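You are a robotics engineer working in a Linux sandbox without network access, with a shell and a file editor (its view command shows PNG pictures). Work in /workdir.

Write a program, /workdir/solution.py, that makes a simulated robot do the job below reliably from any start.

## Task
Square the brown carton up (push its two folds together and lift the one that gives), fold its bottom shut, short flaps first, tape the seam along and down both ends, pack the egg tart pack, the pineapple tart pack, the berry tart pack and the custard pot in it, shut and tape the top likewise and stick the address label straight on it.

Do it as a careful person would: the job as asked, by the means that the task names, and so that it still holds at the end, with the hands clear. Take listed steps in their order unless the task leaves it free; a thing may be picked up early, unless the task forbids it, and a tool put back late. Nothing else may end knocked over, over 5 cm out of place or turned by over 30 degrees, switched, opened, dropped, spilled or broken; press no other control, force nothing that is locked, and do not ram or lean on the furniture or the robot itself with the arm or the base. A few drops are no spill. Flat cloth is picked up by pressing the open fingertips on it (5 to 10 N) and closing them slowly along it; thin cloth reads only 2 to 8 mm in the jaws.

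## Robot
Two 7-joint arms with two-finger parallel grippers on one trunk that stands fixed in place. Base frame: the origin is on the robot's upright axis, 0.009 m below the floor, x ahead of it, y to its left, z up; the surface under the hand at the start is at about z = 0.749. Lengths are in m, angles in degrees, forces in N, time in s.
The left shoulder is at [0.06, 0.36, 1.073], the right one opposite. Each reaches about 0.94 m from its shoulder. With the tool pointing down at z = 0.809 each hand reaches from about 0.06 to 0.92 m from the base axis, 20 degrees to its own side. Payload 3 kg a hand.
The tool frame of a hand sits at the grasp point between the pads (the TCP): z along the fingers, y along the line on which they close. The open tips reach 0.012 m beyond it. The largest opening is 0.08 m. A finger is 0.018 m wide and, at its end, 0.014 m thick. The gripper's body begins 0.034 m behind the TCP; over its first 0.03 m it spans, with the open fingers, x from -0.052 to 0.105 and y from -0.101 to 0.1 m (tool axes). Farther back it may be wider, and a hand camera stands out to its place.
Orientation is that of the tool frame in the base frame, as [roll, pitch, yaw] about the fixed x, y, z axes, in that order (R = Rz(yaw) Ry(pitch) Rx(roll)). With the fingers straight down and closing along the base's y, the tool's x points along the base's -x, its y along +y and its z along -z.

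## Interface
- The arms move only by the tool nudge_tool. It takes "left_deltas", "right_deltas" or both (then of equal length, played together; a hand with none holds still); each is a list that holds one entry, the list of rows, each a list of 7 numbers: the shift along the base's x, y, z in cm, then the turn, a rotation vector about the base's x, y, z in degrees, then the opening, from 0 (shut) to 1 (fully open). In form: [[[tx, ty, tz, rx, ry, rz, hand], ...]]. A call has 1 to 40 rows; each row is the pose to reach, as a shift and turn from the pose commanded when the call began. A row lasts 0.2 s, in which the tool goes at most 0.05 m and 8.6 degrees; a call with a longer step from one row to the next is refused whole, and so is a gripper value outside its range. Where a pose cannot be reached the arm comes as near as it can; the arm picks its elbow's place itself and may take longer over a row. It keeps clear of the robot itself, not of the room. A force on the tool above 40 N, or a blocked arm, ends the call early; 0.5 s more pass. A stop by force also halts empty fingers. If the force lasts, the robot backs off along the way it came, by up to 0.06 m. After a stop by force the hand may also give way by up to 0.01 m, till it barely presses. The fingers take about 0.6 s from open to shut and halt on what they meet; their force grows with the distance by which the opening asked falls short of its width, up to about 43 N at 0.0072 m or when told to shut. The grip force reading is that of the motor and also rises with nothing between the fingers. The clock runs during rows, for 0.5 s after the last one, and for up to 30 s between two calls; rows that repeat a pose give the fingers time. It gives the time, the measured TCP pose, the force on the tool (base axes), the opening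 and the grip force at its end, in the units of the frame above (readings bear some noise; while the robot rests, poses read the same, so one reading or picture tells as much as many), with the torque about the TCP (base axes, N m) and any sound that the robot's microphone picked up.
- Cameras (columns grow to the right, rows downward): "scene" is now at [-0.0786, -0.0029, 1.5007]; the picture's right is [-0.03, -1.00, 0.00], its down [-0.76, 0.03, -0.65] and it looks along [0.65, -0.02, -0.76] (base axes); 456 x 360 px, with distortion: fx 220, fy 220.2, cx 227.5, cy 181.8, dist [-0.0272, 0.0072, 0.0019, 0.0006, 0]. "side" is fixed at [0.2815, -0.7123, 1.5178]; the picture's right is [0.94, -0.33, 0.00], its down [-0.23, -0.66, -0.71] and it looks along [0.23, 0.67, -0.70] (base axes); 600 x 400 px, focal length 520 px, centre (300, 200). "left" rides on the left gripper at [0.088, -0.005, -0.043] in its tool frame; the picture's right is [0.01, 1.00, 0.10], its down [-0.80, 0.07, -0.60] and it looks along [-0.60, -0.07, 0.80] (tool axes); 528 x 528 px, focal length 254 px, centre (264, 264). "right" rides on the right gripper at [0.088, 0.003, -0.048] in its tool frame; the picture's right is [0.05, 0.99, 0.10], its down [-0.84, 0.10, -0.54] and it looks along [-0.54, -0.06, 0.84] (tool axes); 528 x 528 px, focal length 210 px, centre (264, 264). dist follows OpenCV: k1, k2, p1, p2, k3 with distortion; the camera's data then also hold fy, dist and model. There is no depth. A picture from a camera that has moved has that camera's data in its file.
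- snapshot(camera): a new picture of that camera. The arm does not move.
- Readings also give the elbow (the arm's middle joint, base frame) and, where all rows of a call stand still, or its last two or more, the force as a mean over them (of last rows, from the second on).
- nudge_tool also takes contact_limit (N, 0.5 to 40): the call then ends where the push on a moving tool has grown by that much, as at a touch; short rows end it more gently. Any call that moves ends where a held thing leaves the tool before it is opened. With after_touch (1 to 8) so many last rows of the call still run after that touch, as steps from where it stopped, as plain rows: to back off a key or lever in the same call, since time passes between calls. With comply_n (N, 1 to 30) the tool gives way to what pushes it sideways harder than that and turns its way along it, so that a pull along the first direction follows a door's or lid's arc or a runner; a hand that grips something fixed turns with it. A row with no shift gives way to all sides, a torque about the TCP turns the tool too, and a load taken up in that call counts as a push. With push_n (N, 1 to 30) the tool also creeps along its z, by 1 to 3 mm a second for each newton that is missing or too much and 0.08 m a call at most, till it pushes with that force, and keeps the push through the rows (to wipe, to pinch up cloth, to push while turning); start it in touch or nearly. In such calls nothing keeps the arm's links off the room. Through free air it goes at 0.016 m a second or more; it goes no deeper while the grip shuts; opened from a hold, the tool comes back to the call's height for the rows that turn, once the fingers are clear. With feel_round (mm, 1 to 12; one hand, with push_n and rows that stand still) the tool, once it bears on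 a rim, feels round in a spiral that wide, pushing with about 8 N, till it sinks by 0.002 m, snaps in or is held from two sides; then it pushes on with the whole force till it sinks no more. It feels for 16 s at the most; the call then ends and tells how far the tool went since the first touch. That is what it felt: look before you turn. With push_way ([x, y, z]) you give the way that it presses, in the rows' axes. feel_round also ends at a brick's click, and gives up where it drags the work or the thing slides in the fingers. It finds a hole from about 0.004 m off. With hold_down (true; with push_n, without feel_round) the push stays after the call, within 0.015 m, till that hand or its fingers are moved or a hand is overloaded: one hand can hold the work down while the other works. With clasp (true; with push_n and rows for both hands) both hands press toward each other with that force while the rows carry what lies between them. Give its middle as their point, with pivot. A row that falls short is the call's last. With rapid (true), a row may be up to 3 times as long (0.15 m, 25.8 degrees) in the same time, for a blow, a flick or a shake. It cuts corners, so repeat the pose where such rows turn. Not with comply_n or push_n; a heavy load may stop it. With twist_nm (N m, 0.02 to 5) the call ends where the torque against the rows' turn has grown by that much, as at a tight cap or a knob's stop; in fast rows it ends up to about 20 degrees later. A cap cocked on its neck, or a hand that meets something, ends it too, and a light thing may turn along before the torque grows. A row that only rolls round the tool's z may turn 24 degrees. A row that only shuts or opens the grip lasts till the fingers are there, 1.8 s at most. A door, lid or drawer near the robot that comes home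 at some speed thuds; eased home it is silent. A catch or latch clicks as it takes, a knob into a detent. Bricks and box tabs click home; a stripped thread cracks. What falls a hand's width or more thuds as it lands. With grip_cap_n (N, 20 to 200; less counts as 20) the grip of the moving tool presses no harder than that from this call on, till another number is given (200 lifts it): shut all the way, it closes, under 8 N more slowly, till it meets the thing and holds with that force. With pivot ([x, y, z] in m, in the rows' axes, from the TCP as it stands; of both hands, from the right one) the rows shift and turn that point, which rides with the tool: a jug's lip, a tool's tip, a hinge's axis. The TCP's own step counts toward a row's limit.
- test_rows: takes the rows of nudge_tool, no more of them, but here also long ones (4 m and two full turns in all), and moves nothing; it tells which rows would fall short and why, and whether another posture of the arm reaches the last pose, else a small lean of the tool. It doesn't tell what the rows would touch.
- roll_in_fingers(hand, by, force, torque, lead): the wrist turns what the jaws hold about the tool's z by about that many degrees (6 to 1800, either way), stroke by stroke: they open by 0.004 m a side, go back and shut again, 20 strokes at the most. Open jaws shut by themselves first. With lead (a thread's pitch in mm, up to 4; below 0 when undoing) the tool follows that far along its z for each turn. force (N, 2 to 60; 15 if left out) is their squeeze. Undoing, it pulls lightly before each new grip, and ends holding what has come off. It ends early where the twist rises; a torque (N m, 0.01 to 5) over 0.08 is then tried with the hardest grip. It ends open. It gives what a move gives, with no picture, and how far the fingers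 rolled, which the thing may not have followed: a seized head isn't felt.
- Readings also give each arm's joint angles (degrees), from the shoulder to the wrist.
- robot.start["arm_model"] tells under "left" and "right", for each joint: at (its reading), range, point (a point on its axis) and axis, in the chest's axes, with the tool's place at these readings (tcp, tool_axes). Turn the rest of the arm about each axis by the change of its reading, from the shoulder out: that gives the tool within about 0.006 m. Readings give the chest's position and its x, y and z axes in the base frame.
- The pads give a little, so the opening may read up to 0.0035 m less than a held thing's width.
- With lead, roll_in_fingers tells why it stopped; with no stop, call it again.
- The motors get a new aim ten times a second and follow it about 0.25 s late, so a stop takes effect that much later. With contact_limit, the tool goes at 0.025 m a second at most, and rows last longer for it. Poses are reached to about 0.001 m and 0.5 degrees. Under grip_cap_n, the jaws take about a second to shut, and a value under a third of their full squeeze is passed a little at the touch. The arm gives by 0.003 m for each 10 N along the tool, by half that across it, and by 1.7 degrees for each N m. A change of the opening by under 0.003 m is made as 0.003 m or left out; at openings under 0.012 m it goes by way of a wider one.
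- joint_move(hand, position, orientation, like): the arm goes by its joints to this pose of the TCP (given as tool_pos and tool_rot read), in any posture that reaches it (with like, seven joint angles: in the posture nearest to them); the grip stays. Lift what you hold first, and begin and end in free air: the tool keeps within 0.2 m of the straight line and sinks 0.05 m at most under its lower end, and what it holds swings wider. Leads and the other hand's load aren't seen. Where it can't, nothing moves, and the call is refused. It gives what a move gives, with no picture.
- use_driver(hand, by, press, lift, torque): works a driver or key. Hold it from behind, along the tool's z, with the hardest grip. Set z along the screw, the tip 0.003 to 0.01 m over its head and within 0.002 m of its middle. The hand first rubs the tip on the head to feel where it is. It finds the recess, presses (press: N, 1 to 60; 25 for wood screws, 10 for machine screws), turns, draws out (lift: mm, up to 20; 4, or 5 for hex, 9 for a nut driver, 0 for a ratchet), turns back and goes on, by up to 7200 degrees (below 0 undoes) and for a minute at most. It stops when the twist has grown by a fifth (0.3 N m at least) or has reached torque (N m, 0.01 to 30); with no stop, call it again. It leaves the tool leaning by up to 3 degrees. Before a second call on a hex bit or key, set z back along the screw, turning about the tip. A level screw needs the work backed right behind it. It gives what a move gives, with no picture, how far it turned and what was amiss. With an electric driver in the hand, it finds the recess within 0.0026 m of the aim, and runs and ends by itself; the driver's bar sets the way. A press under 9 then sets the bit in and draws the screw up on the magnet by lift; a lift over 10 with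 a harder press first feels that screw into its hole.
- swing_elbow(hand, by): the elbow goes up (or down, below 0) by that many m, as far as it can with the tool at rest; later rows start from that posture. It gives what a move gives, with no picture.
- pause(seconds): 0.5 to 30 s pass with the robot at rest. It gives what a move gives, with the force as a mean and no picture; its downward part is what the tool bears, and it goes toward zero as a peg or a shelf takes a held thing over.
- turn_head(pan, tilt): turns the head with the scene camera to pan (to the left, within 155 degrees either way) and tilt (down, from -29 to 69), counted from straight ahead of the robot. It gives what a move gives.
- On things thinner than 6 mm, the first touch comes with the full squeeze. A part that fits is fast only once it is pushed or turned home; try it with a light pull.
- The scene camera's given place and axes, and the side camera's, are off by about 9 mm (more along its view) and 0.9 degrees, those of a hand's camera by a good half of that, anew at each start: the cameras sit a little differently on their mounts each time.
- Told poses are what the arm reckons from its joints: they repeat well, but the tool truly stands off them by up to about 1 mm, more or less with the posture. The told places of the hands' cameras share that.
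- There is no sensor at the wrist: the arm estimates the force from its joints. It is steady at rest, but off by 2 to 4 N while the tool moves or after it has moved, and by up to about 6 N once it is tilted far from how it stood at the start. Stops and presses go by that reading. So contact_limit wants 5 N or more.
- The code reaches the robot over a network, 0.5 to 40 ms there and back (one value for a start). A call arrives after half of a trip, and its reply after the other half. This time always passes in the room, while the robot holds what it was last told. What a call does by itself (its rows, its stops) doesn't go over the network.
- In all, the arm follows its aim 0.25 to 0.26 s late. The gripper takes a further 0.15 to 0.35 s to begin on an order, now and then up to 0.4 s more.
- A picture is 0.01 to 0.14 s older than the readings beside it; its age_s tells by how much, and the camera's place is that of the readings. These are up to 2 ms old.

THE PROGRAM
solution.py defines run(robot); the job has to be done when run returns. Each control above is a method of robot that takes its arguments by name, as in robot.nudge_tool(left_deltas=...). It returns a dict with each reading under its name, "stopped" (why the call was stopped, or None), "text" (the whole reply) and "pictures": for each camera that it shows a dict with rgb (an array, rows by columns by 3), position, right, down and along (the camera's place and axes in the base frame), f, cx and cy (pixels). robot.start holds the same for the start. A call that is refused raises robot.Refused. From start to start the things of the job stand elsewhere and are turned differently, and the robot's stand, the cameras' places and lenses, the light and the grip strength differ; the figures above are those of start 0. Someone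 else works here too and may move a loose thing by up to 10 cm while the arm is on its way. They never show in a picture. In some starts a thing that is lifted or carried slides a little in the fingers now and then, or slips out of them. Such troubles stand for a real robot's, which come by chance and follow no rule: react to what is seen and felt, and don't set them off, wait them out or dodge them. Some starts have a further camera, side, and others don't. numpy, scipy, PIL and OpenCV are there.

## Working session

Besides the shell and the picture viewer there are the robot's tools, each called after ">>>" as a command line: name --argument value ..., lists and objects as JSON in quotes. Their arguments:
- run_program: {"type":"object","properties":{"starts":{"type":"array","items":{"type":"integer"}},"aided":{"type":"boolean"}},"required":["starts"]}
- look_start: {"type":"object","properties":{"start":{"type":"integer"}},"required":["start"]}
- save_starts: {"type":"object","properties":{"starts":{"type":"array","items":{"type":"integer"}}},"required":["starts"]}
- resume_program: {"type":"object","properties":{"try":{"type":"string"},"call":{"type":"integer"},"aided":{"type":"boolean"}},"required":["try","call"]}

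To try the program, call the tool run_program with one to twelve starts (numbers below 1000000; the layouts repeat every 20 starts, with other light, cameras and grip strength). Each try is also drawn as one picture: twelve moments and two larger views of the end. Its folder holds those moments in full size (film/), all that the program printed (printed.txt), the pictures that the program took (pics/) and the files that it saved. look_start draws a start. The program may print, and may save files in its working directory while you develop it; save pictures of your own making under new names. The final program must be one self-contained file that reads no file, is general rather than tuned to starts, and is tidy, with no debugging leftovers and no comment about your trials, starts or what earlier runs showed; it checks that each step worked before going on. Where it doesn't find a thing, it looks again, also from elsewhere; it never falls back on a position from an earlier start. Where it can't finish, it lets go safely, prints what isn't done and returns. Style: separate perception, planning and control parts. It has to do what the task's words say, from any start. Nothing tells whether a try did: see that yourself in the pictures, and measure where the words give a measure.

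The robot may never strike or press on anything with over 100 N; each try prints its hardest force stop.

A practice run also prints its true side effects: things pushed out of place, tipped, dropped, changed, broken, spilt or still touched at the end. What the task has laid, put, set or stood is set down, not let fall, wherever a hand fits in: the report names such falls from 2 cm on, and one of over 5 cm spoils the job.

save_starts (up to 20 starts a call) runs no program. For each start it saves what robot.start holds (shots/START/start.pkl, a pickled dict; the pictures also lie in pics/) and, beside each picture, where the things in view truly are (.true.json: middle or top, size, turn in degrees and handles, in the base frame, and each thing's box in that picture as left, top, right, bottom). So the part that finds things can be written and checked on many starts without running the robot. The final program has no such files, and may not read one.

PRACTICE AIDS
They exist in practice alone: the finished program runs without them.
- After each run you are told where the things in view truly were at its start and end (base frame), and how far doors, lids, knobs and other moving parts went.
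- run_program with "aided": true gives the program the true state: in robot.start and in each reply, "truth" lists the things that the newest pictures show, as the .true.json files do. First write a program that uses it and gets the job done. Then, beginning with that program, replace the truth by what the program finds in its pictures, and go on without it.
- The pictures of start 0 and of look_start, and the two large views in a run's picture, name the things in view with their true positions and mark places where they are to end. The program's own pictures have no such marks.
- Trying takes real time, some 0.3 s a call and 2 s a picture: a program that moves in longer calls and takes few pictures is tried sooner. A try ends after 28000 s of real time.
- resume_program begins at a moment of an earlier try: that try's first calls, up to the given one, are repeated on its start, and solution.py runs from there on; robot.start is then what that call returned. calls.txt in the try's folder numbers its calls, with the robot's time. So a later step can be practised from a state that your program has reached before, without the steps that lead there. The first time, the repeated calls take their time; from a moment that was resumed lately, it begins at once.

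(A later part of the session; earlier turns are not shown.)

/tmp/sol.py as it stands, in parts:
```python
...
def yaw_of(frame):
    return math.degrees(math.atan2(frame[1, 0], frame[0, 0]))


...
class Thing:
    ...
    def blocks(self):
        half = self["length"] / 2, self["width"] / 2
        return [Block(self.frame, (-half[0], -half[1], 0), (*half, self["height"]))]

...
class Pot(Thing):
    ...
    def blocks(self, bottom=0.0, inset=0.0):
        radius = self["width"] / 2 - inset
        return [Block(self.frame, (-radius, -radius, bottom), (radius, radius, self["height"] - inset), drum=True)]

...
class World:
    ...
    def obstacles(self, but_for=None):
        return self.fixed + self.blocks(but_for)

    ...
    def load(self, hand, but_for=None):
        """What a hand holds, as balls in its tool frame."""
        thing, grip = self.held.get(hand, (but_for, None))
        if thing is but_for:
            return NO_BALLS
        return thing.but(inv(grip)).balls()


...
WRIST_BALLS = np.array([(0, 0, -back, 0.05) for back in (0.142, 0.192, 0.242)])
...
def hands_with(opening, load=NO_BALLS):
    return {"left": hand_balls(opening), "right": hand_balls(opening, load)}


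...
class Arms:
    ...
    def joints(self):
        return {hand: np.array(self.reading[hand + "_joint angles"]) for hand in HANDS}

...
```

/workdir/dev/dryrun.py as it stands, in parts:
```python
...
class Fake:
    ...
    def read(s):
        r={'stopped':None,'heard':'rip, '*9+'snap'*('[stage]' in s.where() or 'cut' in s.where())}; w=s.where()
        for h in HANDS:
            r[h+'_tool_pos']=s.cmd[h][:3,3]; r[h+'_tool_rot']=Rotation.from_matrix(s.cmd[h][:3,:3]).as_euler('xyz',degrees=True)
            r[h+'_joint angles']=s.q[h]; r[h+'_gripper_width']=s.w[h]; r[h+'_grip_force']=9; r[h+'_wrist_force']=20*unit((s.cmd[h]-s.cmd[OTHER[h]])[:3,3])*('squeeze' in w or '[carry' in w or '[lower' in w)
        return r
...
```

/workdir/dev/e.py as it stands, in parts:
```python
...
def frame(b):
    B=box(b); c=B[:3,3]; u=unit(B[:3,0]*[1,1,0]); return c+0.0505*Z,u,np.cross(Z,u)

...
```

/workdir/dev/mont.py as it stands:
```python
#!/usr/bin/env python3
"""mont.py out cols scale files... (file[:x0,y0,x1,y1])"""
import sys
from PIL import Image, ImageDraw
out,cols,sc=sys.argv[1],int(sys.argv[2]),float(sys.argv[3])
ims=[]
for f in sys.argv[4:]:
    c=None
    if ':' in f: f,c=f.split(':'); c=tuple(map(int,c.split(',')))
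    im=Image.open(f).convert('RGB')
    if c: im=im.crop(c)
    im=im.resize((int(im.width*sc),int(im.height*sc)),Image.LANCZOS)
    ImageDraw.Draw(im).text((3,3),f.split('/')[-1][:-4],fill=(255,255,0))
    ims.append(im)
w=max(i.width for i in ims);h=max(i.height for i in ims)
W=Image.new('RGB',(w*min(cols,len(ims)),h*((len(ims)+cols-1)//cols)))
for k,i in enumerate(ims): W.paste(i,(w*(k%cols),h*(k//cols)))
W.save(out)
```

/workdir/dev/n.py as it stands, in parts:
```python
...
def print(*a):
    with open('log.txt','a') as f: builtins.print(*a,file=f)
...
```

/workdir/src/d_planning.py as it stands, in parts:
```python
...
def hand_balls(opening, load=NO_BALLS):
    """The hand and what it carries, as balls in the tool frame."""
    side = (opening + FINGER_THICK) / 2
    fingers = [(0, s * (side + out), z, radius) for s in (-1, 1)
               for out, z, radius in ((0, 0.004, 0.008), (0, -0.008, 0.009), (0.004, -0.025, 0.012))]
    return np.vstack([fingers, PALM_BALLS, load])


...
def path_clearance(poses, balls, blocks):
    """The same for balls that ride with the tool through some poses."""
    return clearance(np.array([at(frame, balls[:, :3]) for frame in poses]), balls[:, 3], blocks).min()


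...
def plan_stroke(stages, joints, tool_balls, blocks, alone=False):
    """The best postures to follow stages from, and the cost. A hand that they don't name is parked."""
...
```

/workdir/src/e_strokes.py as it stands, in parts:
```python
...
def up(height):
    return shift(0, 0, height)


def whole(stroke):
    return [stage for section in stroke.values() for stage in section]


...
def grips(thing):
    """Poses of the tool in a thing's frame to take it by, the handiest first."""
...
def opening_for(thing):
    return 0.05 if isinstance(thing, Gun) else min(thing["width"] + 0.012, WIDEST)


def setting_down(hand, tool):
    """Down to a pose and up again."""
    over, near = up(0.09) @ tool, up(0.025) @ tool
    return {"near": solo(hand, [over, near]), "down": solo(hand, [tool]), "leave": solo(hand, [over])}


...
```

>>> run_program --starts '[3583,8202,4444,1506,7729,6131]' --aided true

```text
start 3583: the program ran to its end; ended at 1138 s after 684 calls; force stops 0; side effects: none; picture: runs/090_start3583/film.png
truly, at the start (base frame, m): brown carton middle [0.554, -0.062, 0.74], turned -131.0 degrees; egg tart pack middle [0.592, 0.18, 0.754], turned -102.0 degrees; brown carton inside top [0.521, -0.033, 0.822], turned -131.0 degrees; pineapple tart pack middle [0.514, 0.212, 0.754], turned -107.0 degrees; berry tart pack middle [0.407, 0.103, 0.754], turned -74.0 degrees; custard pot middle [0.684, 0.147, 0.765], turned 175.0 degrees; address label middle [0.806, -0.39, 0.814], turned -107.0 degrees; folded white t-shirt middle [0.587, 0.44, 0.787], turned -96.0 degrees; folded white t-shirt middle [0.599, 0.447, 0.767], turned -95.0 degrees; folded white t-shirt middle [0.594, 0.438, 0.747], turned -97.0 degrees; brown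 carton back top flap middle [0.518, -0.243, 0.75], turned to 0.0 degrees (shut 90.0, open 0.0); brown carton back wall middle [0.449, -0.182, 0.75], turned to 178.0 degrees (shut 90.0, open 0.0); red tape gun middle [0.557, -0.41, 0.767], turned 47.0 degrees; brown carton back bottom flap middle [0.38, -0.122, 0.75], turned to 0.0 degrees (shut 90.0, open 0.0); brown carton front top flap middle [0.623, -0.122, 0.74], turned to 0.0 degrees (shut 90.0, open 0.0); brown carton left top flap middle [0.646, -0.089, 0.747], turned to 0.0 degrees (shut 90.0, open 0.0)
truly, at the end (base frame, m): brown carton middle [0.59, 0.021, 0.791], turned -23.0 degrees; egg tart pack middle [0.478, -0.017, 0.762], turned 69.0 degrees; brown carton inside top [0.558, -0.054, 0.746], turned -23.0 degrees; pineapple tart pack middle [0.641, -0.084, 0.762], turned -114.0 degrees; berry tart pack middle [0.56, -0.051, 0.758], turned 67.0 degrees; custard pot middle [0.559, -0.05, 0.801], turned -73.0 degrees; address label middle [0.542, -0.093, 0.843], turned -112.0 degrees
truly, parts that move: brown carton back top flap turns from 90 (shut) to 0 (open) degrees: 0 at the start, -88.6 to 90.3 on the way, 90.2 at the end; brown carton back wall turns from 90 (shut) to 0 (open) degrees: 178 at the start, 45 to 178 on the way, 90.6 at the end; brown carton back bottom flap turns from 90 (shut) to 0 (open) degrees: 0 at the start, 0 to 90.3 on the way, 90 at the end; brown carton front top flap turns from 90 (shut) to 0 (open) degrees: 0 at the start, -87.7 to 90.3 on the way, 90.2 at the end; brown carton left top flap turns from 90 (shut) to 0 (open) degrees: 0 at the start, 0 to 120.6 on the way, 89.9 at the end; brown carton left bottom flap turns from 90 (shut) to 0 (open) degrees: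 0 at the start, 0 to 146 on the way, 89.7 at the end; brown carton front bottom flap turns from 90 (shut) to 0 (open) degrees: 0 at the start, 0 to 90.3 on the way, 90 at the end; brown carton left wall turns from 90 (shut) to 0 (open) degrees: 2 at the start, 2 to 135 on the way, 89.4 at the end

start 8202: the program ran to its end; ended at 1167 s after 704 calls; force stops 0; side effects: none; picture: runs/090_start8202/film.png
truly, at the start (base frame, m): brown carton middle [0.407, -0.009, 0.741], turned -87.0 degrees; egg tart pack middle [0.458, 0.231, 0.757], turned -73.0 degrees; brown carton inside top [0.363, -0.011, 0.823], turned -87.0 degrees; pineapple tart pack middle [0.633, 0.213, 0.757], turned -71.0 degrees; berry tart pack middle [0.359, 0.208, 0.757], turned 90.0 degrees; custard pot middle [0.668, 0.09, 0.77], turned 62.0 degrees; address label middle [0.732, -0.376, 0.814], turned -89.0 degrees; brown carton back top flap middle [0.506, -0.164, 0.751], turned to 0.0 degrees (shut 90.0, open 0.0); brown carton back wall middle [0.415, -0.169, 0.751], turned to 178.0 degrees (shut 90.0, open 0.0); red tape gun middle [0.522, -0.368, 0.768], turned 53.0 degrees; brown carton back bottom flap middle [0.324, -0.173, 0.751], turned to 0.0 degrees (shut 90.0, open 0.0); brown carton front top flap middle [0.499, -0.004, 0.741], turned to 0.0 degrees (shut 90.0, open 0.0); folded white t-shirt middle [0.52, 0.458, 0.788], turned -94.0 degrees; brown carton left top flap middle [0.493, 0.035, 0.748], turned to 0.0 degrees (shut 90.0, open 0.0); folded white t-shirt middle [0.531, 0.465, 0.768], turned -93.0 degrees; brown carton left wall middle [0.405, 0.031, 0.748], turned to 2.0 degrees (shut 90.0, open 0.0)
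truly, at the end (base frame, m): brown carton middle [0.59, 0.022, 0.792], turned -23.0 degrees; egg tart pack middle [0.477, -0.02, 0.764], turned -110.0 degrees; brown carton inside top [0.559, -0.053, 0.747], turned -23.0 degrees; pineapple tart pack middle [0.641, -0.08, 0.764], turned 66.0 degrees; berry tart pack middle [0.562, -0.05, 0.76], turned 68.0 degrees; address label middle [0.544, -0.091, 0.844], turned -112.0 degrees
truly, parts that move: brown carton back top flap turns from 90 (shut) to 0 (open) degrees: 0 at the start, -88 to 90.3 on the way, 90.2 at the end; brown carton back wall turns from 90 (shut) to 0 (open) degrees: 178 at the start, 45 to 178 on the way, 90.6 at the end; brown carton back bottom flap turns from 90 (shut) to 0 (open) degrees: 0 at the start, 0 to 90.3 on the way, 90 at the end; brown carton front top flap turns from 90 (shut) to 0 (open) degrees: 0 at the start, -87.6 to 90.3 on the way, 90.2 at the end; brown carton left top flap turns from 90 (shut) to 0 (open) degrees: 0 at the start, 0 to 118.8 on the way, 89.9 at the end; brown carton left wall turns from 90 (shut) to 0 (open) degrees: 2 at the start, 2 to 135 on the way, 89.4 at the end; brown carton left bottom flap turns from 90 (shut) to 0 (open) degrees: 0 at the start, 0 to 145.6 on the way, 89.7 at the end; brown carton front bottom flap turns from 90 (shut) to 0 (open) degrees: 0 at the start, 0 to 90.3 on the way, 90 at the end

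start 4444: the program ran to its end; ended at 1247 s after 790 calls; force stops 0; side effects: none; picture: runs/090_start4444/film.png
truly, at the start (base frame, m): brown carton middle [0.45, 0.073, 0.744], turned -92.0 degrees; egg tart pack middle [0.281, 0.254, 0.759], turned 102.0 degrees; brown carton inside top [0.405, 0.074, 0.825], turned -92.0 degrees; pineapple tart pack middle [0.394, 0.292, 0.759], turned 51.0 degrees; berry tart pack middle [0.653, 0.063, 0.759], turned -141.0 degrees; custard pot middle [0.586, 0.25, 0.77], turned -138.0 degrees; address label middle [0.822, -0.248, 0.817], turned -107.0 degrees; brown carton back top flap middle [0.536, -0.09, 0.753], turned to 0.0 degrees (shut 90.0, open 0.0); brown carton right top flap middle [0.531, -0.13, 0.746], turned to -0.0 degrees (shut 90.0, open 0.0); brown carton back wall middle [0.445, -0.087, 0.753], turned to 178.0 degrees (shut 90.0, open 0.0); brown carton right wall middle [0.443, -0.127, 0.746], turned to 2.0 degrees (shut 90.0, open 0.0); brown carton left top flap middle [0.539, 0.11, 0.75], turned to 0.0 degrees (shut 90.0, open 0.0); brown carton left wall middle [0.451, 0.113, 0.75], turned to 2.0 degrees (shut 90.0, open 0.0); red tape gun middle [0.501, -0.306, 0.771], turned 5.0 degrees; folded white t-shirt middle [0.446, 0.533, 0.791], turned -87.0 degrees; brown carton back bottom flap middle [0.353, -0.084, 0.753], turned to 0.0 degrees (shut 90.0, open 0.0)
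truly, at the end (base frame, m): brown carton middle [0.591, 0.024, 0.794], turned -23.0 degrees; egg tart pack middle [0.481, -0.015, 0.766], turned 71.0 degrees; brown carton inside top [0.56, -0.051, 0.75], turned -23.0 degrees; pineapple tart pack middle [0.645, -0.082, 0.767], turned 67.0 degrees; berry tart pack middle [0.563, -0.049, 0.763], turned -112.0 degrees; custard pot middle [0.561, -0.053, 0.808], turned -163.0 degrees; address label middle [0.545, -0.089, 0.847], turned -113.0 degrees; folded white t-shirt middle [0.446, 0.533, 0.791], turned -87.0 degrees; folded white t-shirt middle [0.456, 0.541, 0.771], turned -86.0 degrees
truly, parts that move: brown carton back top flap turns from 90 (shut) to 0 (open) degrees: 0 at the start, -87.8 to 90.3 on the way, 90.2 at the end; brown carton right top flap turns from 90 (shut) to 0 (open) degrees: -0 at the start, -0 to 118.2 on the way, 89.9 at the end; brown carton back wall turns from 90 (shut) to 0 (open) degrees: 178 at the start, 45 to 178 on the way, 90.4 at the end; brown carton right wall turns from 90 (shut) to 0 (open) degrees: 2 at the start, 2 to 135 on the way, 89.6 at the end; brown carton left top flap turns from 90 (shut) to 0 (open) degrees: 0 at the start, 0 to 118.5 on the way, 89.9 at the end; brown carton left wall turns from 90 (shut) to 0 (open) degrees: 2 at the start, 2 to 135 on the way, 89.6 at the end; brown carton back bottom flap turns from 90 (shut) to 0 (open) degrees: 0 at the start, 0 to 90.3 on the way, 90 at the end; brown carton front top flap turns from 90 (shut) to 0 (open) degrees: 0 at the start, -86.8 to 90.2 on the way, 90.2 at the end
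Trouble: a move was cut short (stopped in row 5 (right hand): the held thing left the tool; the commanded pose is now the measured one).
Trouble: the arm was stopped (stopped (right hand): the held thing left the tool; the commanded pose is now the measured one).
Trouble: no hand can get at the tape gun.

start 1506: the program ran to its end; ended at 1271 s after 761 calls; force stops 0; side effects: none; picture: runs/090_start1506/film.png
truly, at the start (base frame, m): brown carton middle [0.459, -0.077, 0.751], turned -81.0 degrees; egg tart pack middle [0.381, 0.102, 0.767], turned 178.0 degrees; brown carton inside top [0.415, -0.084, 0.833], turned -81.0 degrees; pineapple tart pack middle [0.533, 0.136, 0.767], turned 78.0 degrees; berry tart pack middle [0.622, 0.098, 0.767], turned -91.0 degrees; custard pot middle [0.664, -0.103, 0.779], turned -11.0 degrees; address label middle [0.79, -0.439, 0.824], turned -112.0 degrees; brown carton back top flap middle [0.575, -0.22, 0.76], turned to 0.0 degrees (shut 90.0, open 0.0); brown carton back wall middle [0.485, -0.235, 0.76], turned to 178.0 degrees (shut 90.0, open 0.0); red tape gun middle [0.445, -0.439, 0.778], turned -3.0 degrees; brown carton back bottom flap middle [0.395, -0.249, 0.76], turned to 0.0 degrees (shut 90.0, open 0.0); brown carton front top flap middle [0.549, -0.062, 0.751], turned to 0.0 degrees (shut 90.0, open 0.0); carton leaflet middle [0.875, -0.074, 0.882], turned -87.0 degrees; brown carton left top flap middle [0.539, -0.023, 0.758], turned to 0.0 degrees (shut 90.0, open 0.0); white t-shirt middle [0.853, 0.356, 0.795], its own corners (two of the hem, then the upper outer ends) [[0.948, 0.305, 0.751], [0.918, 0.326, 0.751], [0.953, 0.387, 0.78], [0.951, 0.373, 0.753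]], the middle of its top edge [0.797, 0.383, 0.828], 12% lying open; brown carton left wall middle [0.453, -0.037, 0.758], turned to 2.0 degrees (shut 90.0, open 0.0)
truly, at the end (base frame, m): brown carton middle [0.591, 0.022, 0.802], turned -23.0 degrees; egg tart pack middle [0.48, -0.022, 0.774], turned -109.0 degrees; brown carton inside top [0.559, -0.054, 0.757], turned -23.0 degrees; pineapple tart pack middle [0.638, -0.088, 0.774], turned -116.0 degrees; berry tart pack middle [0.56, -0.054, 0.77], turned 66.0 degrees; custard pot middle [0.566, -0.052, 0.817], turned 15.0 degrees; address label middle [0.545, -0.091, 0.854], turned -113.0 degrees
truly, parts that move: brown carton back top flap turns from 90 (shut) to 0 (open) degrees: 0 at the start, -87.6 to 90.3 on the way, 90.2 at the end; brown carton back wall turns from 90 (shut) to 0 (open) degrees: 178 at the start, 45.1 to 178 on the way, 90.5 at the end; brown carton back bottom flap turns from 90 (shut) to 0 (open) degrees: 0 at the start, 0 to 90.3 on the way, 90 at the end; brown carton front top flap turns from 90 (shut) to 0 (open) degrees: 0 at the start, -87.1 to 90.3 on the way, 90.2 at the end; brown carton left top flap turns from 90 (shut) to 0 (open) degrees: 0 at the start, 0 to 119 on the way, 89.9 at the end; brown carton left wall turns from 90 (shut) to 0 (open) degrees: 2 at the start, 2 to 134.9 on the way, 89.5 at the end; brown carton left bottom flap turns from 90 (shut) to 0 (open) degrees: 0 at the start, 0 to 144.9 on the way, 89.7 at the end; brown carton front bottom flap turns from 90 (shut) to 0 (open) degrees: 0 at the start, 0 to 90.3 on the way, 90 at the end

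start 7729: the program ran to its end; ended at 1355 s after 846 calls; force stops 0; side effects: none; picture: runs/090_start7729/film.png
truly, at the start (base frame, m): brown carton middle [0.422, -0.074, 0.749], turned -83.0 degrees; egg tart pack middle [0.626, 0.064, 0.763], turned -83.0 degrees; brown carton inside top [0.377, -0.079, 0.831], turned -83.0 degrees; pineapple tart pack middle [0.369, 0.165, 0.763], turned 77.0 degrees; berry tart pack middle [0.499, 0.199, 0.763], turned -161.0 degrees; custard pot middle [0.621, -0.053, 0.777], turned 154.0 degrees; address label middle [0.792, -0.381, 0.822], turned -122.0 degrees; brown carton back top flap middle [0.531, -0.222, 0.758], turned to 0.0 degrees (shut 90.0, open 0.0); brown carton back wall middle [0.44, -0.233, 0.758], turned to 178.0 degrees (shut 90.0, open 0.0); red tape gun middle [0.479, -0.43, 0.776], turned 1.0 degrees; brown carton left top flap middle [0.504, -0.024, 0.756], turned to 0.0 degrees (shut 90.0, open 0.0); brown carton left wall middle [0.417, -0.034, 0.756], turned to 2.0 degrees (shut 90.0, open 0.0); brown carton back bottom flap middle [0.349, -0.243, 0.758], turned to 0.0 degrees (shut 90.0, open 0.0); brown carton front top flap middle [0.512, -0.064, 0.749], turned to 0.0 degrees (shut 90.0, open 0.0); folded white t-shirt middle [0.461, 0.409, 0.796], turned -89.0 degrees; brown carton left bottom flap middle [0.33, -0.044, 0.756], turned to 0.0 degrees (shut 90.0, open 0.0)
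truly, at the end (base frame, m): brown carton middle [0.607, 0.015, 0.8], turned -35.0 degrees; egg tart pack middle [0.485, 0.0, 0.771], turned 56.0 degrees; brown carton inside top [0.56, -0.052, 0.755], turned -35.0 degrees; pineapple tart pack middle [0.64, -0.101, 0.771], turned 55.0 degrees; berry tart pack middle [0.563, -0.05, 0.767], turned 55.0 degrees; custard pot middle [0.563, -0.049, 0.814], turned -106.0 degrees; address label middle [0.537, -0.088, 0.852], turned -125.0 degrees; folded white t-shirt middle [0.461, 0.409, 0.796], turned -89.0 degrees
truly, parts that move: brown carton back top flap turns from 90 (shut) to 0 (open) degrees: 0 at the start, -87.6 to 90.3 on the way, 90.2 at the end; brown carton back wall turns from 90 (shut) to 0 (open) degrees: 178 at the start, 45 to 178 on the way, 90.4 at the end; brown carton left top flap turns from 90 (shut) to 0 (open) degrees: 0 at the start, 0 to 119.4 on the way, 89.9 at the end; brown carton left wall turns from 90 (shut) to 0 (open) degrees: 2 at the start, 2 to 135 on the way, 89.6 at the end; brown carton back bottom flap turns from 90 (shut) to 0 (open) degrees: 0 at the start, 0 to 90.3 on the way, 90.2 at the end; brown carton front top flap turns from 90 (shut) to 0 (open) degrees: 0 at the start, -87.4 to 90.3 on the way, 90.2 at the end; brown carton left bottom flap turns from 90 (shut) to 0 (open) degrees: 0 at the start, 0 to 145.2 on the way, 89.9 at the end; brown carton front bottom flap turns from 90 (shut) to 0 (open) degrees: 0 at the start, 0 to 90.3 on the way, 90 at the end
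Trouble: a move was cut short (stopped in row 13 (left hand): the force on the tool changed by as much as was asked; the commanded pose now lies on the row's line, as far along as the tool got).
Trouble: a move was cut short (stopped in row 5 (right hand): the held thing left the tool; the commanded pose is now the measured one).
Trouble: the berry tart pack has been moved.

start 6131: the program ran to its end; ended at 1166 s after 720 calls; force stops 0; side effects: none; picture: runs/090_start6131/film.png
truly, at the start (base frame, m): brown carton middle [0.618, 0.074, 0.734], turned -96.0 degrees; egg tart pack middle [0.453, 0.247, 0.75], turned 69.0 degrees; brown carton inside top [0.574, 0.078, 0.816], turned -96.0 degrees; pineapple tart pack middle [0.699, 0.27, 0.75], turned -73.0 degrees; berry tart pack middle [0.545, 0.286, 0.75], turned -76.0 degrees; custard pot middle [0.785, 0.016, 0.76], turned 150.0 degrees; address label middle [0.846, -0.254, 0.808], turned -120.0 degrees; brown carton back top flap middle [0.693, -0.094, 0.744], turned to 0.0 degrees (shut 90.0, open 0.0); red tape gun middle [0.608, -0.269, 0.762], turned -10.0 degrees; brown carton back wall middle [0.603, -0.085, 0.744], turned to 178.0 degrees (shut 90.0, open 0.0); folded white t-shirt middle [0.606, 0.547, 0.782], turned -89.0 degrees; brown carton left bottom flap middle [0.535, 0.122, 0.741], turned to 0.0 degrees (shut 90.0, open 0.0); brown carton back bottom flap middle [0.512, -0.077, 0.744], turned to 0.0 degrees (shut 90.0, open 0.0); folded white t-shirt middle [0.616, 0.555, 0.761], turned -88.0 degrees; label feeder middle [0.869, -0.267, 0.77], turned -120.0 degrees; folded white t-shirt middle [0.613, 0.545, 0.742], turned -91.0 degrees
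truly, at the end (base frame, m): brown carton middle [0.59, 0.023, 0.785], turned -22.0 degrees; egg tart pack middle [0.488, -0.021, 0.757], turned 71.0 degrees; brown carton inside top [0.559, -0.053, 0.74], turned -22.0 degrees; pineapple tart pack middle [0.641, -0.083, 0.757], turned 66.0 degrees; berry tart pack middle [0.56, -0.05, 0.753], turned -112.0 degrees; custard pot middle [0.558, -0.055, 0.798], turned 174.0 degrees; address label middle [0.544, -0.091, 0.838], turned -112.0 degrees
truly, parts that move: brown carton back top flap turns from 90 (shut) to 0 (open) degrees: 0 at the start, -87.4 to 90.3 on the way, 90.2 at the end; brown carton back wall turns from 90 (shut) to 0 (open) degrees: 178 at the start, 45 to 178 on the way, 90.4 at the end; brown carton left bottom flap turns from 90 (shut) to 0 (open) degrees: 0 at the start, 0 to 146.2 on the way, 89.7 at the end; brown carton back bottom flap turns from 90 (shut) to 0 (open) degrees: 0 at the start, 0 to 90.3 on the way, 90 at the end; brown carton front top flap turns from 90 (shut) to 0 (open) degrees: 0 at the start, -86.4 to 90.3 on the way, 90.2 at the end; brown carton left top flap turns from 90 (shut) to 0 (open) degrees: 0 at the start, 0 to 117 on the way, 89.9 at the end; brown carton left wall turns from 90 (shut) to 0 (open) degrees: 2 at the start, 2 to 135 on the way, 89.6 at the end; brown carton front bottom flap turns from 90 (shut) to 0 (open) degrees: 0 at the start, 0 to 90.3 on the way, 90 at the end
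```

```bash
cd /workdir && ls runs | tail -7 && dev/mk && cmp solution.py bak/final_088.py && echo same; dev/ov 090 3583 8202 4444 1506 7729 6131; for k in 3583 8202 4444 1506 7729 6131; do echo "-- $k"; dev/lg 090_start$k 17 17 90 | grep -v "see\|still\|==" | tr '\n' ' '; echo; done
```

```text
089_start9121
090_start1506
090_start3583
090_start4444
090_start6131
090_start7729
090_start8202
unused run
unused local __getitem__ measure
2294 lines; over 130: []
same
--- 3583
13: ~slid custard p [-2. 5. 13.] tilt 0 (11)
--- 8202
--- 4444
2: .89 move([leave],0.1) R[1,-1,0] w54.6 !{'row 5 (right hand): the held thing left the tool'}
2: .116 reach(whole()) L[-2,0,1] w80.1 R[-2,-1,2] w54.2 !{'stopped (right hand): the held thing left the tool','heard': 'thud','stopped (right hand)':
2:!! Trouble: the arm was stopped (stopped (right hand): the held thing left the tool; the commanded pose is now the measured one). 
2: see#134 berry tar lrs 0.13 moved 0 err 78.8,-52.3,-31.9 ! FAILED
16:!! Trouble: no hand can get at the tape gun. 
--- 1506
13: ~slid custard p [-5. 2. 9.] tilt 0 (10)
16: ~slid tape gun [ 3. -4. -0.] tilt 90 (90)
18: still#697 carton 0.49 off 12 err -0.7,0.2,-0.1 ! NO
30: ~slid tape gun [ 0. 0. -0.] tilt 31 (31)
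--- 7729
6: ~slid tape gun [ 2. 7. -0.] tilt 88 (90)
6: ~slid tape gun [ 3. -1. -1.] tilt 90 (90)
10: .357 feel_way([near]) L[2,-1,1] w65.1g1 !{'row 13 (left hand): touch'}
11: .459 move([leave],0.1) R[1,2,1] w49.3 !{'row 5 (right hand): the held thing left the tool'}
12: still#531 berry tar 0.42 off 34 err 0.2,-0.3,-0.2 ! NO
12:!! Trouble: the berry tart pack has been moved. 
12: ~slid berry tar [-2. 0. -6.] tilt 8 (11)
13: ~slid custard p [-3. 2. 5.] tilt 0 (1)
16: ~slid tape gun [ 3. -6. -3.] tilt 91 (90)
16: ~slid tape gun [ 2. -1. -5.] tilt 29 (31)
--- 6131
16: ~slid tape gun [ 3. -4. -2.] tilt 91 (90)
-- 3583
 .594 feel_way([near]) L[-1,0,-1] w60.1 R[0,-1,0] w60.1   .595 squeeze L[-2,4,-1] w60.1 R[2,-5,0] w60.1   .596 squeeze L[-4,8,0] w60.1 R[3,-7,0] w60.1   .597 squeeze L[-6,11,-1] w60.1 R[4,-10,0] w60.1   .598 squeeze L[-7,14,-1] w60.1 R[6,-14,2] w60.1   .599 squeeze L[-9,17,0] w60.1 R[6,-16,1] w60.1g1   .600 carry],0.1,turning=25) L[-18,6,1] w60.5g1 R[17,-8,-2] w60.1g1   .601 touch(*[lower],limit=10) L[-1,1,1] w60.1 R[1,-1,0] w60.1 !{'stopped': 'row 4 (left h  .602 leave L[0,0,0] w60.1 R[0,0,0] w60.1  
-- 8202
 .616 feel_way([near]) L[0,1,2] w59.2 R[2,1,-1] w60.0   .617 squeeze L[-3,5,1] w59.2 R[5,-4,-3] w60.0   .618 squeeze L[-4,7,2] w59.2 R[6,-6,-2] w60.0   .619 squeeze L[-5,10,3] w59.2 R[7,-8,-2] w60.0   .620 squeeze L[-7,12,3] w59.2 R[8,-12,-1] w60.0g1   .621 squeeze L[-8,15,4] w59.2 R[10,-14,-1] w60.0   .622 carry],0.1,turning=25) L[-16,7,-1] w59.2g1 R[17,-4,-3] w60.0g1   .623 touch(*[lower],limit=10) L[-1,2,2] w59.2 R[2,2,0] w60.0 !{'stopped': 'row 4 (left ha  .624 leave L[0,0,2] w59.2 R[1,1,-2] w60.0  
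-- 4444
 .696 feel_way([near]) L[0,0,0] w59.2 R[0,-2,1] w59.8   .697 squeeze L[-2,4,0] w59.2 R[4,-6,0] w59.8   .698 squeeze L[-5,8,0] w59.2 R[6,-9,1] w59.8   .699 squeeze L[-7,12,2] w59.2 R[7,-11,1] w59.8   .700 squeeze L[-10,15,4] w59.2 R[8,-14,1] w59.8   .701 squeeze L[-10,18,5] w59.2 R[10,-18,1] w59.8   .702 carry],0.1,turning=25) L[-16,8,-4] w59.2g1 R[18,-8,-1] w60.2g1   .703 touch(*[lower],limit=10) L[-1,0,0] w59.2 R[0,0,0] w59.8 !{'stopped': 'row 5 (left ha  .704 leave L[0,0,1] w59.2 R[0,-2,1] w59.8  
-- 1506
 .649 feel_way([near]) L[-3,2,4] w60.0 R[-2,-3,0] w60.0   .650 squeeze L[-2,2,4] w60.0 R[0,-5,0] w60.0   .651 squeeze L[-6,5,4] w60.0 R[3,-8,1] w60.0   .652 squeeze L[-7,7,4] w60.0 R[4,-10,1] w60.0   .653 squeeze L[-8,12,7] w60.0 R[6,-13,1] w60.0   .654 squeeze L[-11,16,8] w60.0 R[8,-18,-1] w60.0   .655 carry],0.1,turning=25) L[-18,6,1] w60.0g1 R[17,-9,-1] w60.3g1   .656 touch(*[lower],limit=10) L[-2,-1,3] w60.0 R[0,-1,0] w60.0 !{'stopped': 'row 5 (left   .657 leave L[1,-1,2] w60.0 R[-2,-2,-1] w60.0  
-- 7729
 .729 feel_way([near]) L[-1,1,0] w60.1 R[1,-1,1] w60.1   .730 squeeze L[-4,4,0] w60.1 R[3,-3,0] w60.1   .731 squeeze L[-5,6,0] w60.1 R[4,-6,0] w60.1   .732 squeeze L[-7,10,1] w60.1 R[5,-8,0] w60.1   .733 squeeze L[-8,12,2] w60.1 R[7,-10,1] w59.8   .734 squeeze L[-10,17,4] w60.1 R[8,-13,-1] w60.1g1   .735 carry],0.1,turning=25) L[-15,11,1] w60.1 R[14,-10,-2] w60.3g1   .736 touch(*[lower],limit=10) L[-2,3,0] w60.1 R[1,-1,1] w60.1 !{'stopped': 'row 4 (left h  .737 leave L[0,0,-2] w60.1 R[0,1,1] w60.1  
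-- 6131
 .604 feel_way([near]) R[0,0,3] w50.2   .607 expect(not touch(*[down],limit=10 R[0,0,4] w50.2   .610 grip({hand: 0},grip_cap_n=200) R[0,0,4] w22.1g22   .611 leave R[0,0,-4] w22.1g23   .613 feel_way([near]) R[0,-1,-2] w22.1g23   .614 touch(*[down]) R[0,-2,-1] w22.1g23 !{'stopped': 'row 11 (right hand): touch'}  .615 grip({hand: opening}) R[1,-1,1] w50.2   .616 leave]) R[0,0,2] w50.2   .629 feel_way([near]) L[1,1,0] w59.7 R[0,0,2] w60.1   .630 squeeze L[-2,4,1] w59.7 R[2,-4,2] w60.1   .631 squeeze L[-3,6,1] w59.7 R[3,-6,2] w60.1   .632 squeeze L[-6,11,1] w59.7 R[5,-10,2] w60.1   .633 squeeze L[-7,14,3] w59.7 R[6,-12,3] w60.1   .634 squeeze L[-9,16,4] w59.7 R[8,-16,3] w60.1   .635 carry],0.1,turning=25) L[-14,8,-3] w60.1 R[14,-7,1] w60.1   .636 touch(*[lower],limit=10) L[0,0,0] w59.7 R[0,0,3] w60.1 !{'stopped': 'row 8 (left han  .637 leave L[0,1,0] w59.7 R[0,-1,2] w60.1  
```

```bash
cd /workdir && dev/lg 090_start4444 16 16 130 | head -16; echo; dev/lg 090_start4444 6 6 130 | tail -14; sed -n '/^def choose_grip/,/^def free_places/p' src/e_ways.py; sed -n '/^def free_places/,/^def [a-z_]*(/p' src/e_ways.py; cat dev/wg.py; ls runs/089_start3583/pics | grep png | tail -42 | head -22 | tr '\n' ' '
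```

```text
== 16 tape the top @611 t980 (1277s)
!! Trouble: no hand can get at the tape gun. 
 see#617 carton rls 0.80 moved 0 err 0.6,-0.2,-0.2 
 see#627 tape gun lrs 0.90 moved 12 err 0.5,-0.4,-0.6 
 still#634 tape gun 0.78 off 1 err 0.5,-0.4,-0.6 
 .635 feel_way([near]) R[1,-3,-1] w50.0 ktf52 ftf52 ltf88 
 still#637 tape gun 0.46 off 2 err 0.5,-0.4,-0.6 
 .638 expect(not touch(*[down],limit=10 R[1,-2,0] w50.0 ktf52 ftf52 ltf88 
 still#640 tape gun 0.38 off 3 err 0.5,-0.4,-0.6 
 .641 grip({hand: 0},grip_cap_n=200) R[2,-2,1] w22.0g31 ktf52 ftf52 ltf88 
 .642 leave R[2,-3,-5] w22.0g31 ktf52 ftf52 ltf88 rtf88 
 reach cost 0.57
 still#654 carton 0.77 off 2 err -0.0,-0.4,0.1 
 .655 hold L[1,0,12] w67.2 R[-2,0,-7] w22.0g31 
 .656 near R[0,-1,-7] w22.0g30 
 .657 first end R[1,-2,-4] w22.0g30 !'rip,rip'}

 .287 stage R[-1,1,-8] w22.7g31 
 .288 stage R[1,1,-8] w22.7g31 !'snap'}
 .289 leave L[-1,1,0] w20.3 R[-1,-2,-8] w22.4g31 
 .294 feel_way([near]) R[2,-1,-4] w22.0g31 
 .295 touch(*[down]) R[1,-2,-3] w22.0g31 !{'stopped': 'row 11 (right hand): touch'}
 .296 grip({hand: opening}) R[1,-2,0] w50.0 
 .297 leave]) R[0,-2,0] w50.0 
 see#299 tape gun r 0.76 moved 3 err -0.7,0.0,-0.6 
 .303 seam,ends = eyes.measure_tape() L[-1,0,0] w79.8 R[-1,0,1] w80.1 
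 see#306 carton lr 0.85 moved 6 err 0.4,-0.6,0.1 
 taped 124/124
 taped 124/124
 taped 50/50
 taped 48/50
def choose_grip(world, thing, joints, obstacles):
    """The free hand, grip and opening with which a thing is best taken from between obstacles, or None."""
    options, candidates = [], grips(thing)
    for (rank, grip), opening in itertools.product(enumerate(candidates), opening_for(thing) - np.array([0, 0.006])):
        way_up = [up(height) @ thing.frame @ grip for height in (0, 0.015, 0.04, 0.09)]
        room = path_clearance(way_up, hand_balls(opening, WRIST_BALLS), obstacles)
        if room > 0.001:
            awkward = (rank / len(candidates) + 0.8 * (not fit_for_packing(grip)) + (not fit_for_standing(grip))
                       + 30 * (opening_for(thing) - opening))
            options.append((shortfall(room, 0.007) + awkward, grip, opening))
    best = 9, None
    for cost, grip, opening in sorted(options, key=lambda option: option[0]):
        for hand in ["right"] if thing is world.gun else HANDS:
            if cost < best[0] and hand not in world.held:
                stages = whole(setting_down(hand, thing.frame @ grip))
                reach = plan_stroke(stages, joints, hands_with(opening), world.obstacles(), alone=True)[1]
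                if reach < 0.9 and cost + reach < best[0]:
                    best = cost + reach, (hand, grip, opening)
    return best[1]


def label_spot(carton, heading):
    """On the near long flap, the label's long side along the seam."""
    return carton.deck() @ shift(0, -0.037, 0) @ turn(Z, 0 if heading > 0 else 180)


def choose_label_hold(world, carton):
    """The hold on the label, and the hand's slope at the feeder, with the carton standing so; or None."""
    obstacles = [block for block in world.fixed if block is not world.feeder]
    for limit, square, slope, side, camera_side in itertools.product((0.5, 0.9), (90, 75, 60), (28, 42), (1, -1), (-1, 1)):
        hold = side * square, side * camera_side
        peel = peeling(world.label, hold, slope)
        if (room_in(swept(peel, {"right": PALM_BALLS}), [world.feeder]) > 0.004
                and difficulty(peel, hands_with(0.04), obstacles + carton.blocks()) < limit
                and difficulty(sticking(label_spot(carton, hold[0]), hold, 10), hands_with(0.03), obstacles) < limit):
            return hold, slope
    return None


def choose_label_place(world, gun_at_home):
    """The shut carton, turned so that the label can be laid on it, and clear of the place where the gun belongs."""
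    gun_space = np.vstack([gun_at_home.balls(), swept(setting_down("right", gun_at_home.frame @ GUN_GRIP), hands_with(0.05))])
    options = []
    for x, y, yaw in itertools.product((0.56, 0.52, 0.6, 0.48), (-0.05, -0.01, 0.03, 0.07), (-22, -10, -34)):
        goal = world.carton.but(flat(x, y, world.height, yaw))
        if room_in(gun_space, goal.blocks()) > 0.012:
            options.append((norm([x - 0.56, y + 0.04, (yaw + 22) / 400]), goal))
    for _, goal in sorted(options, key=lambda option: option[0]):
        if (difficulty(clasping(world.carton, goal), hands_with(0.06), world.fixed, carry_path(world.carton, goal, 0)) < 0.7
                and choose_label_hold(world, goal)):
            return goal
    raise Trouble("there is no place to label the carton in")


def free_places(world, thing, needed, wanted):
    """Frames for a held thing on the bare table, outside the claim that is needed; best outside the wanted one, and near."""
    spots = TABLE_GRID[::2, ::2].reshape(-1, 3) + world.height * Z
    spots, rated = spots[(spots[:, 0] > 0.3) & (spots[:, 0] < 0.9)], []
    for rest, turning in ways_to_rest(thing, dict(world.held.values())[thing]):
        turned = thing.but(rest)
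        centres, radii = turned.balls()[:, :3], turned.balls()[:, 3]
        level = world.height + (centres[:, 2] + radii).max() + 0.012
        cells = spots[world.table.distance(spots[:, None] + centres[centres[:, 2] - radii < 0.01] - 0.3 * Z).max(1) < -0.02]
        balls = cells[:, None] + centres, radii
        leeway, elbow_room = needed.room_below(level, *balls), clearance(*balls, world.obstacles(thing)[1:])
        unwanted = (wanted.room_below(level, *balls) < 0.015) | wanted.bars_hand(turned, cells)
        stretch = stretch_to(cells)
        costs = (norm(cells - thing.frame[:3, 3], axis=1) + turning / 900 + unwanted
                 + 0.7 * shortfall(elbow_room, 0.05) + 2 * shortfall(leeway, 0.025) + 0.3 * (cells[:, 0] > 0.82)
                 + shortfall(stretch - 0.3, 0.15) + shortfall(EASY_STRETCH - stretch, 0.04))
        free = (leeway > 0.01) & (elbow_room > 0.012) & ~needed.bars_hand(turned, cells)
        rated += [(cost, shift(cell) @ rest) for cost, cell in zip(costs[free], cells[free])]
    return [frame for _, frame in sorted(rated, key=lambda option: option[0])]


def hands_with(opening, load=NO_BALLS):
from st import *
def wg(k,i):
    J=state(k); W=J.world; t=(W.goods+[W.gun])[i]; print(k,t.name,t.frame[:3,3].round(3),round(yaw_of(t.frame)),'carton',W.carton.frame[:2,3].round(3),round(yaw_of(W.carton.frame)),list(W.held))
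    names=['side','feeder','clutter']; 
    for n,g in enumerate(grips(t)[int(sys.argv[3]) if len(sys.argv)>3 else 0:][:16]):
        wu=[up(h)@t.frame@g for h in (0,.015,.04,.09)]; B=hand_balls(opening_for(t),WRIST_BALLS)
        r={**{a:path_clearance(wu,B,[b]) for a,b in zip(names,W.fixed[1:])},**{o.name[:3]:path_clearance(wu,B,o.blocks()) for o in W.loose()+[W.carton] if o is not t}}
        m=min(r,key=r.get); s='%d%s %s%.0f'%(n,'*'*bool(fit_for_packing(g)),m,1000*r[m])
        if r[m]>0: s+=' '+' '.join('%.2f'%plan_stroke(whole(setting_down(h,t.frame@g)),AT_REST,hands_with(opening_for(t)),W.obstacles(),alone=True)[1] for h in HANDS)
        print(s,end=' | ')
    print()
if __name__=='__main__': wg(sys.argv[1],int(sys.argv[2]))
594_right.png 595_left.png 596_scene.png 601_right.png 604_right.png 607_right.png 620_left.png 621_right.png 622_scene.png 648_right.png 654_left.png 655_right.png 660_left.png 661_right.png 662_scene.png 677_right.png 678_left.png 679_scene.png 681_left.png 682_right.png 683_scene.png 688_left.png 
```

```bash
cd /workdir/dev && cat st.py | head -12 | cut -c1-220; grep -n "tape gun" ../runs/090_start4444/log.txt | cut -c1-100; cat > /tmp/g.py <<'EOF'
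from st import *
for s in range(6,18):
    J,n,T=pickle.load(open('/workdir/runs/090_start4444/state_%02d.pkl'%s,'rb')); W=J.world
    print(s,n,W.gun.frame[:3,3].round(4),round(yaw_of(W.gun.frame),1),T['red tape gun']['centre'],T['red tape gun']['yaw'])
for s in (16,):
    J,n,T=pickle.load(open('/workdir/runs/090_start4444/state_%02d.pkl'%s,'rb')); W=J.world; t=W.gun
    for g in grips(t):
        wu=[up(h)@t.frame@g for h in (0,.015,.04,.09)]; B=hand_balls(opening_for(t),WRIST_BALLS)
        print([round(1000*path_clearance(wu,B,[b])) for b in W.fixed],round(1000*path_clearance(wu,B,W.carton.blocks())),plan_stroke(whole(setting_down('right',t.frame@g)),J.arms.joints(),hands_with(.05),W.obstacles(),alone=True)[1])
EOF
python3 -c "exec(open('/tmp/g.py').read())"; sed -n '/^def plan_stroke/,/^def [a-z_]*(/p' ../src/d_planning.py; python3 mont.py /workdir/v/m.png 3 0.8 ../runs/089_start3583/pics/{660_left,661_right,662_scene,678_left,677_right,679_scene}.png
```

```text
from ptest import *
def state(k,i=1):
    if str(k)[0]=='d': return pickle.load(open('/workdir/v/dry_%s.pkl'%k[1:],'rb'))
    return pickle.load(open(sorted(glob.glob('/workdir/runs/%s/state_%02d.pkl'%(k if '_' in str(k) else '*_start%s'%k,i)))[-1],'rb'))[0]
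def mkviews(D):
    V=[]
    for d in D['views']:
        v=View.__new__(View); vars(v).update(d); v.frame=v.told; v.masks={}; V.append(v)
        if 'corr' in D: v.correct(*D['corr'][v.camera])
    return V
def survey(k):
    D=pickle.load(open(sorted(glob.glob('/workdir/runs/*_start%s/survey_*.pkl'%k))[-1],'rb')); V=mkviews(D); M,spots=calibrate(V)
59: still#162 tape gun 0.82 off 1 err -0.8,-0.6,-0.7 
61: still#165 tape gun 0.50 off 1 err -0.8,-0.6,-0.7 
63: still#168 tape gun 0.41 off 2 err -0.8,-0.6,-0.7 
70: see#179 tape gun r 0.79 moved 2 err -0.3,-0.4,-0.4 
101: still#252 tape gun 0.75 off 0 err -0.3,-0.4,-0.4 
103: still#255 tape gun 0.49 off 1 err -0.3,-0.4,-0.4 
105: still#258 tape gun 0.41 off 1 err -0.3,-0.4,-0.4 
132: see#299 tape gun r 0.76 moved 3 err -0.7,0.0,-0.6 
305:!! Trouble: no hand can get at the tape gun. 
307: see#627 tape gun lrs 0.90 moved 12 err 0.5,-0.4,-0.6 
309: still#634 tape gun 0.78 off 1 err 0.5,-0.4,-0.6 
311: still#637 tape gun 0.46 off 2 err 0.5,-0.4,-0.6 
313: still#640 tape gun 0.38 off 3 err 0.5,-0.4,-0.6 
340: see#682 tape gun r 0.73 moved 2 err -0.8,-0.2,-0.5 
394: still#768 tape gun 0.71 off 0 err -0.8,-0.2,-0.5 
396: still#771 tape gun 0.48 off 2 err -0.8,-0.2,-0.5 
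398: still#774 tape gun 0.42 off 2 err -0.8,-0.2,-0.5 
405: see#785 tape gun r 0.75 moved 1 err -0.9,-0.6,-0.1 
6 245 [ 0.6513 -0.3004  0.7426] 59.6 [0.651, -0.3, 0.771] 60.0
7 306 [0.6295 0.0785 0.7426] -45.6 [0.63, 0.078, 0.771] -45.0
8 333 [0.6295 0.0785 0.7426] -45.6 [0.626, 0.084, 0.771] -48.0
9 352 [0.6295 0.0785 0.7426] -45.6 [0.626, 0.084, 0.771] -48.0
10 374 [0.6295 0.0785 0.7426] -45.6 [0.626, 0.084, 0.771] -48.0
11 417 [0.6295 0.0785 0.7426] -45.6 [0.626, 0.084, 0.771] -48.0
12 459 [0.6295 0.0785 0.7426] -45.6 [0.626, 0.084, 0.771] -48.0
13 533 [0.6295 0.0785 0.7426] -45.6 [0.626, 0.084, 0.771] -48.0
14 567 [0.6295 0.0785 0.7426] -45.6 [0.626, 0.084, 0.771] -48.0
15 588 [0.6295 0.0785 0.7426] -45.6 [0.626, 0.084, 0.771] -48.0
16 611 [0.6295 0.0785 0.7426] -45.6 [0.626, 0.084, 0.771] -48.0
17 688 [0.5302 0.2591 0.7426] -15.5 [0.531, 0.259, 0.771] -15.0
[18, 182, 294, 106] -8 0.15326157780367328
def plan_stroke(stages, joints, tool_balls, blocks, alone=False):
    """The best postures to follow stages from, and the cost. A hand that they don't name is parked."""
    rows = subdivide(stages, 0.04, 10)
    rated = {hand: rate_postures(hand, rows[hand], joints[hand], tool_balls[hand], blocks) for hand in rows}
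    if not all(len(costs) for _, costs in rated.values()):
        return None, math.inf
    if alone:
        return {hand: rated[hand][0][0, 0] for hand in rows}, max(rated[hand][1][0] for hand in rows)
    options = {}
    for hand in HANDS:
        tracks, costs = rated.get(hand, (PARKED[None, None], np.zeros(1)))
        count = max(1, int((costs < costs[0] + 0.7).sum()))
        picks = np.unique((np.linspace(0, 1, 16) ** 2 * (count - 1)).astype(int))
        options[hand] = [(tracks[i, 0], costs[i], body_balls(hand, tracks[i], tool_balls[hand])) for i in picks]
    best = None, math.inf
    for left, right in itertools.product(options["left"], options["right"]):
        cost = norm([left[1], right[1], shortfall(gap_between(left[2], right[2]).min() + 0.015, 0.08)], 4)
        if cost < best[1]:
            best = {hand: start for hand, start in zip(HANDS, (left[0], right[0])) if hand in rows}, cost
    return best


def arms_gap(joints, tool_balls):
```

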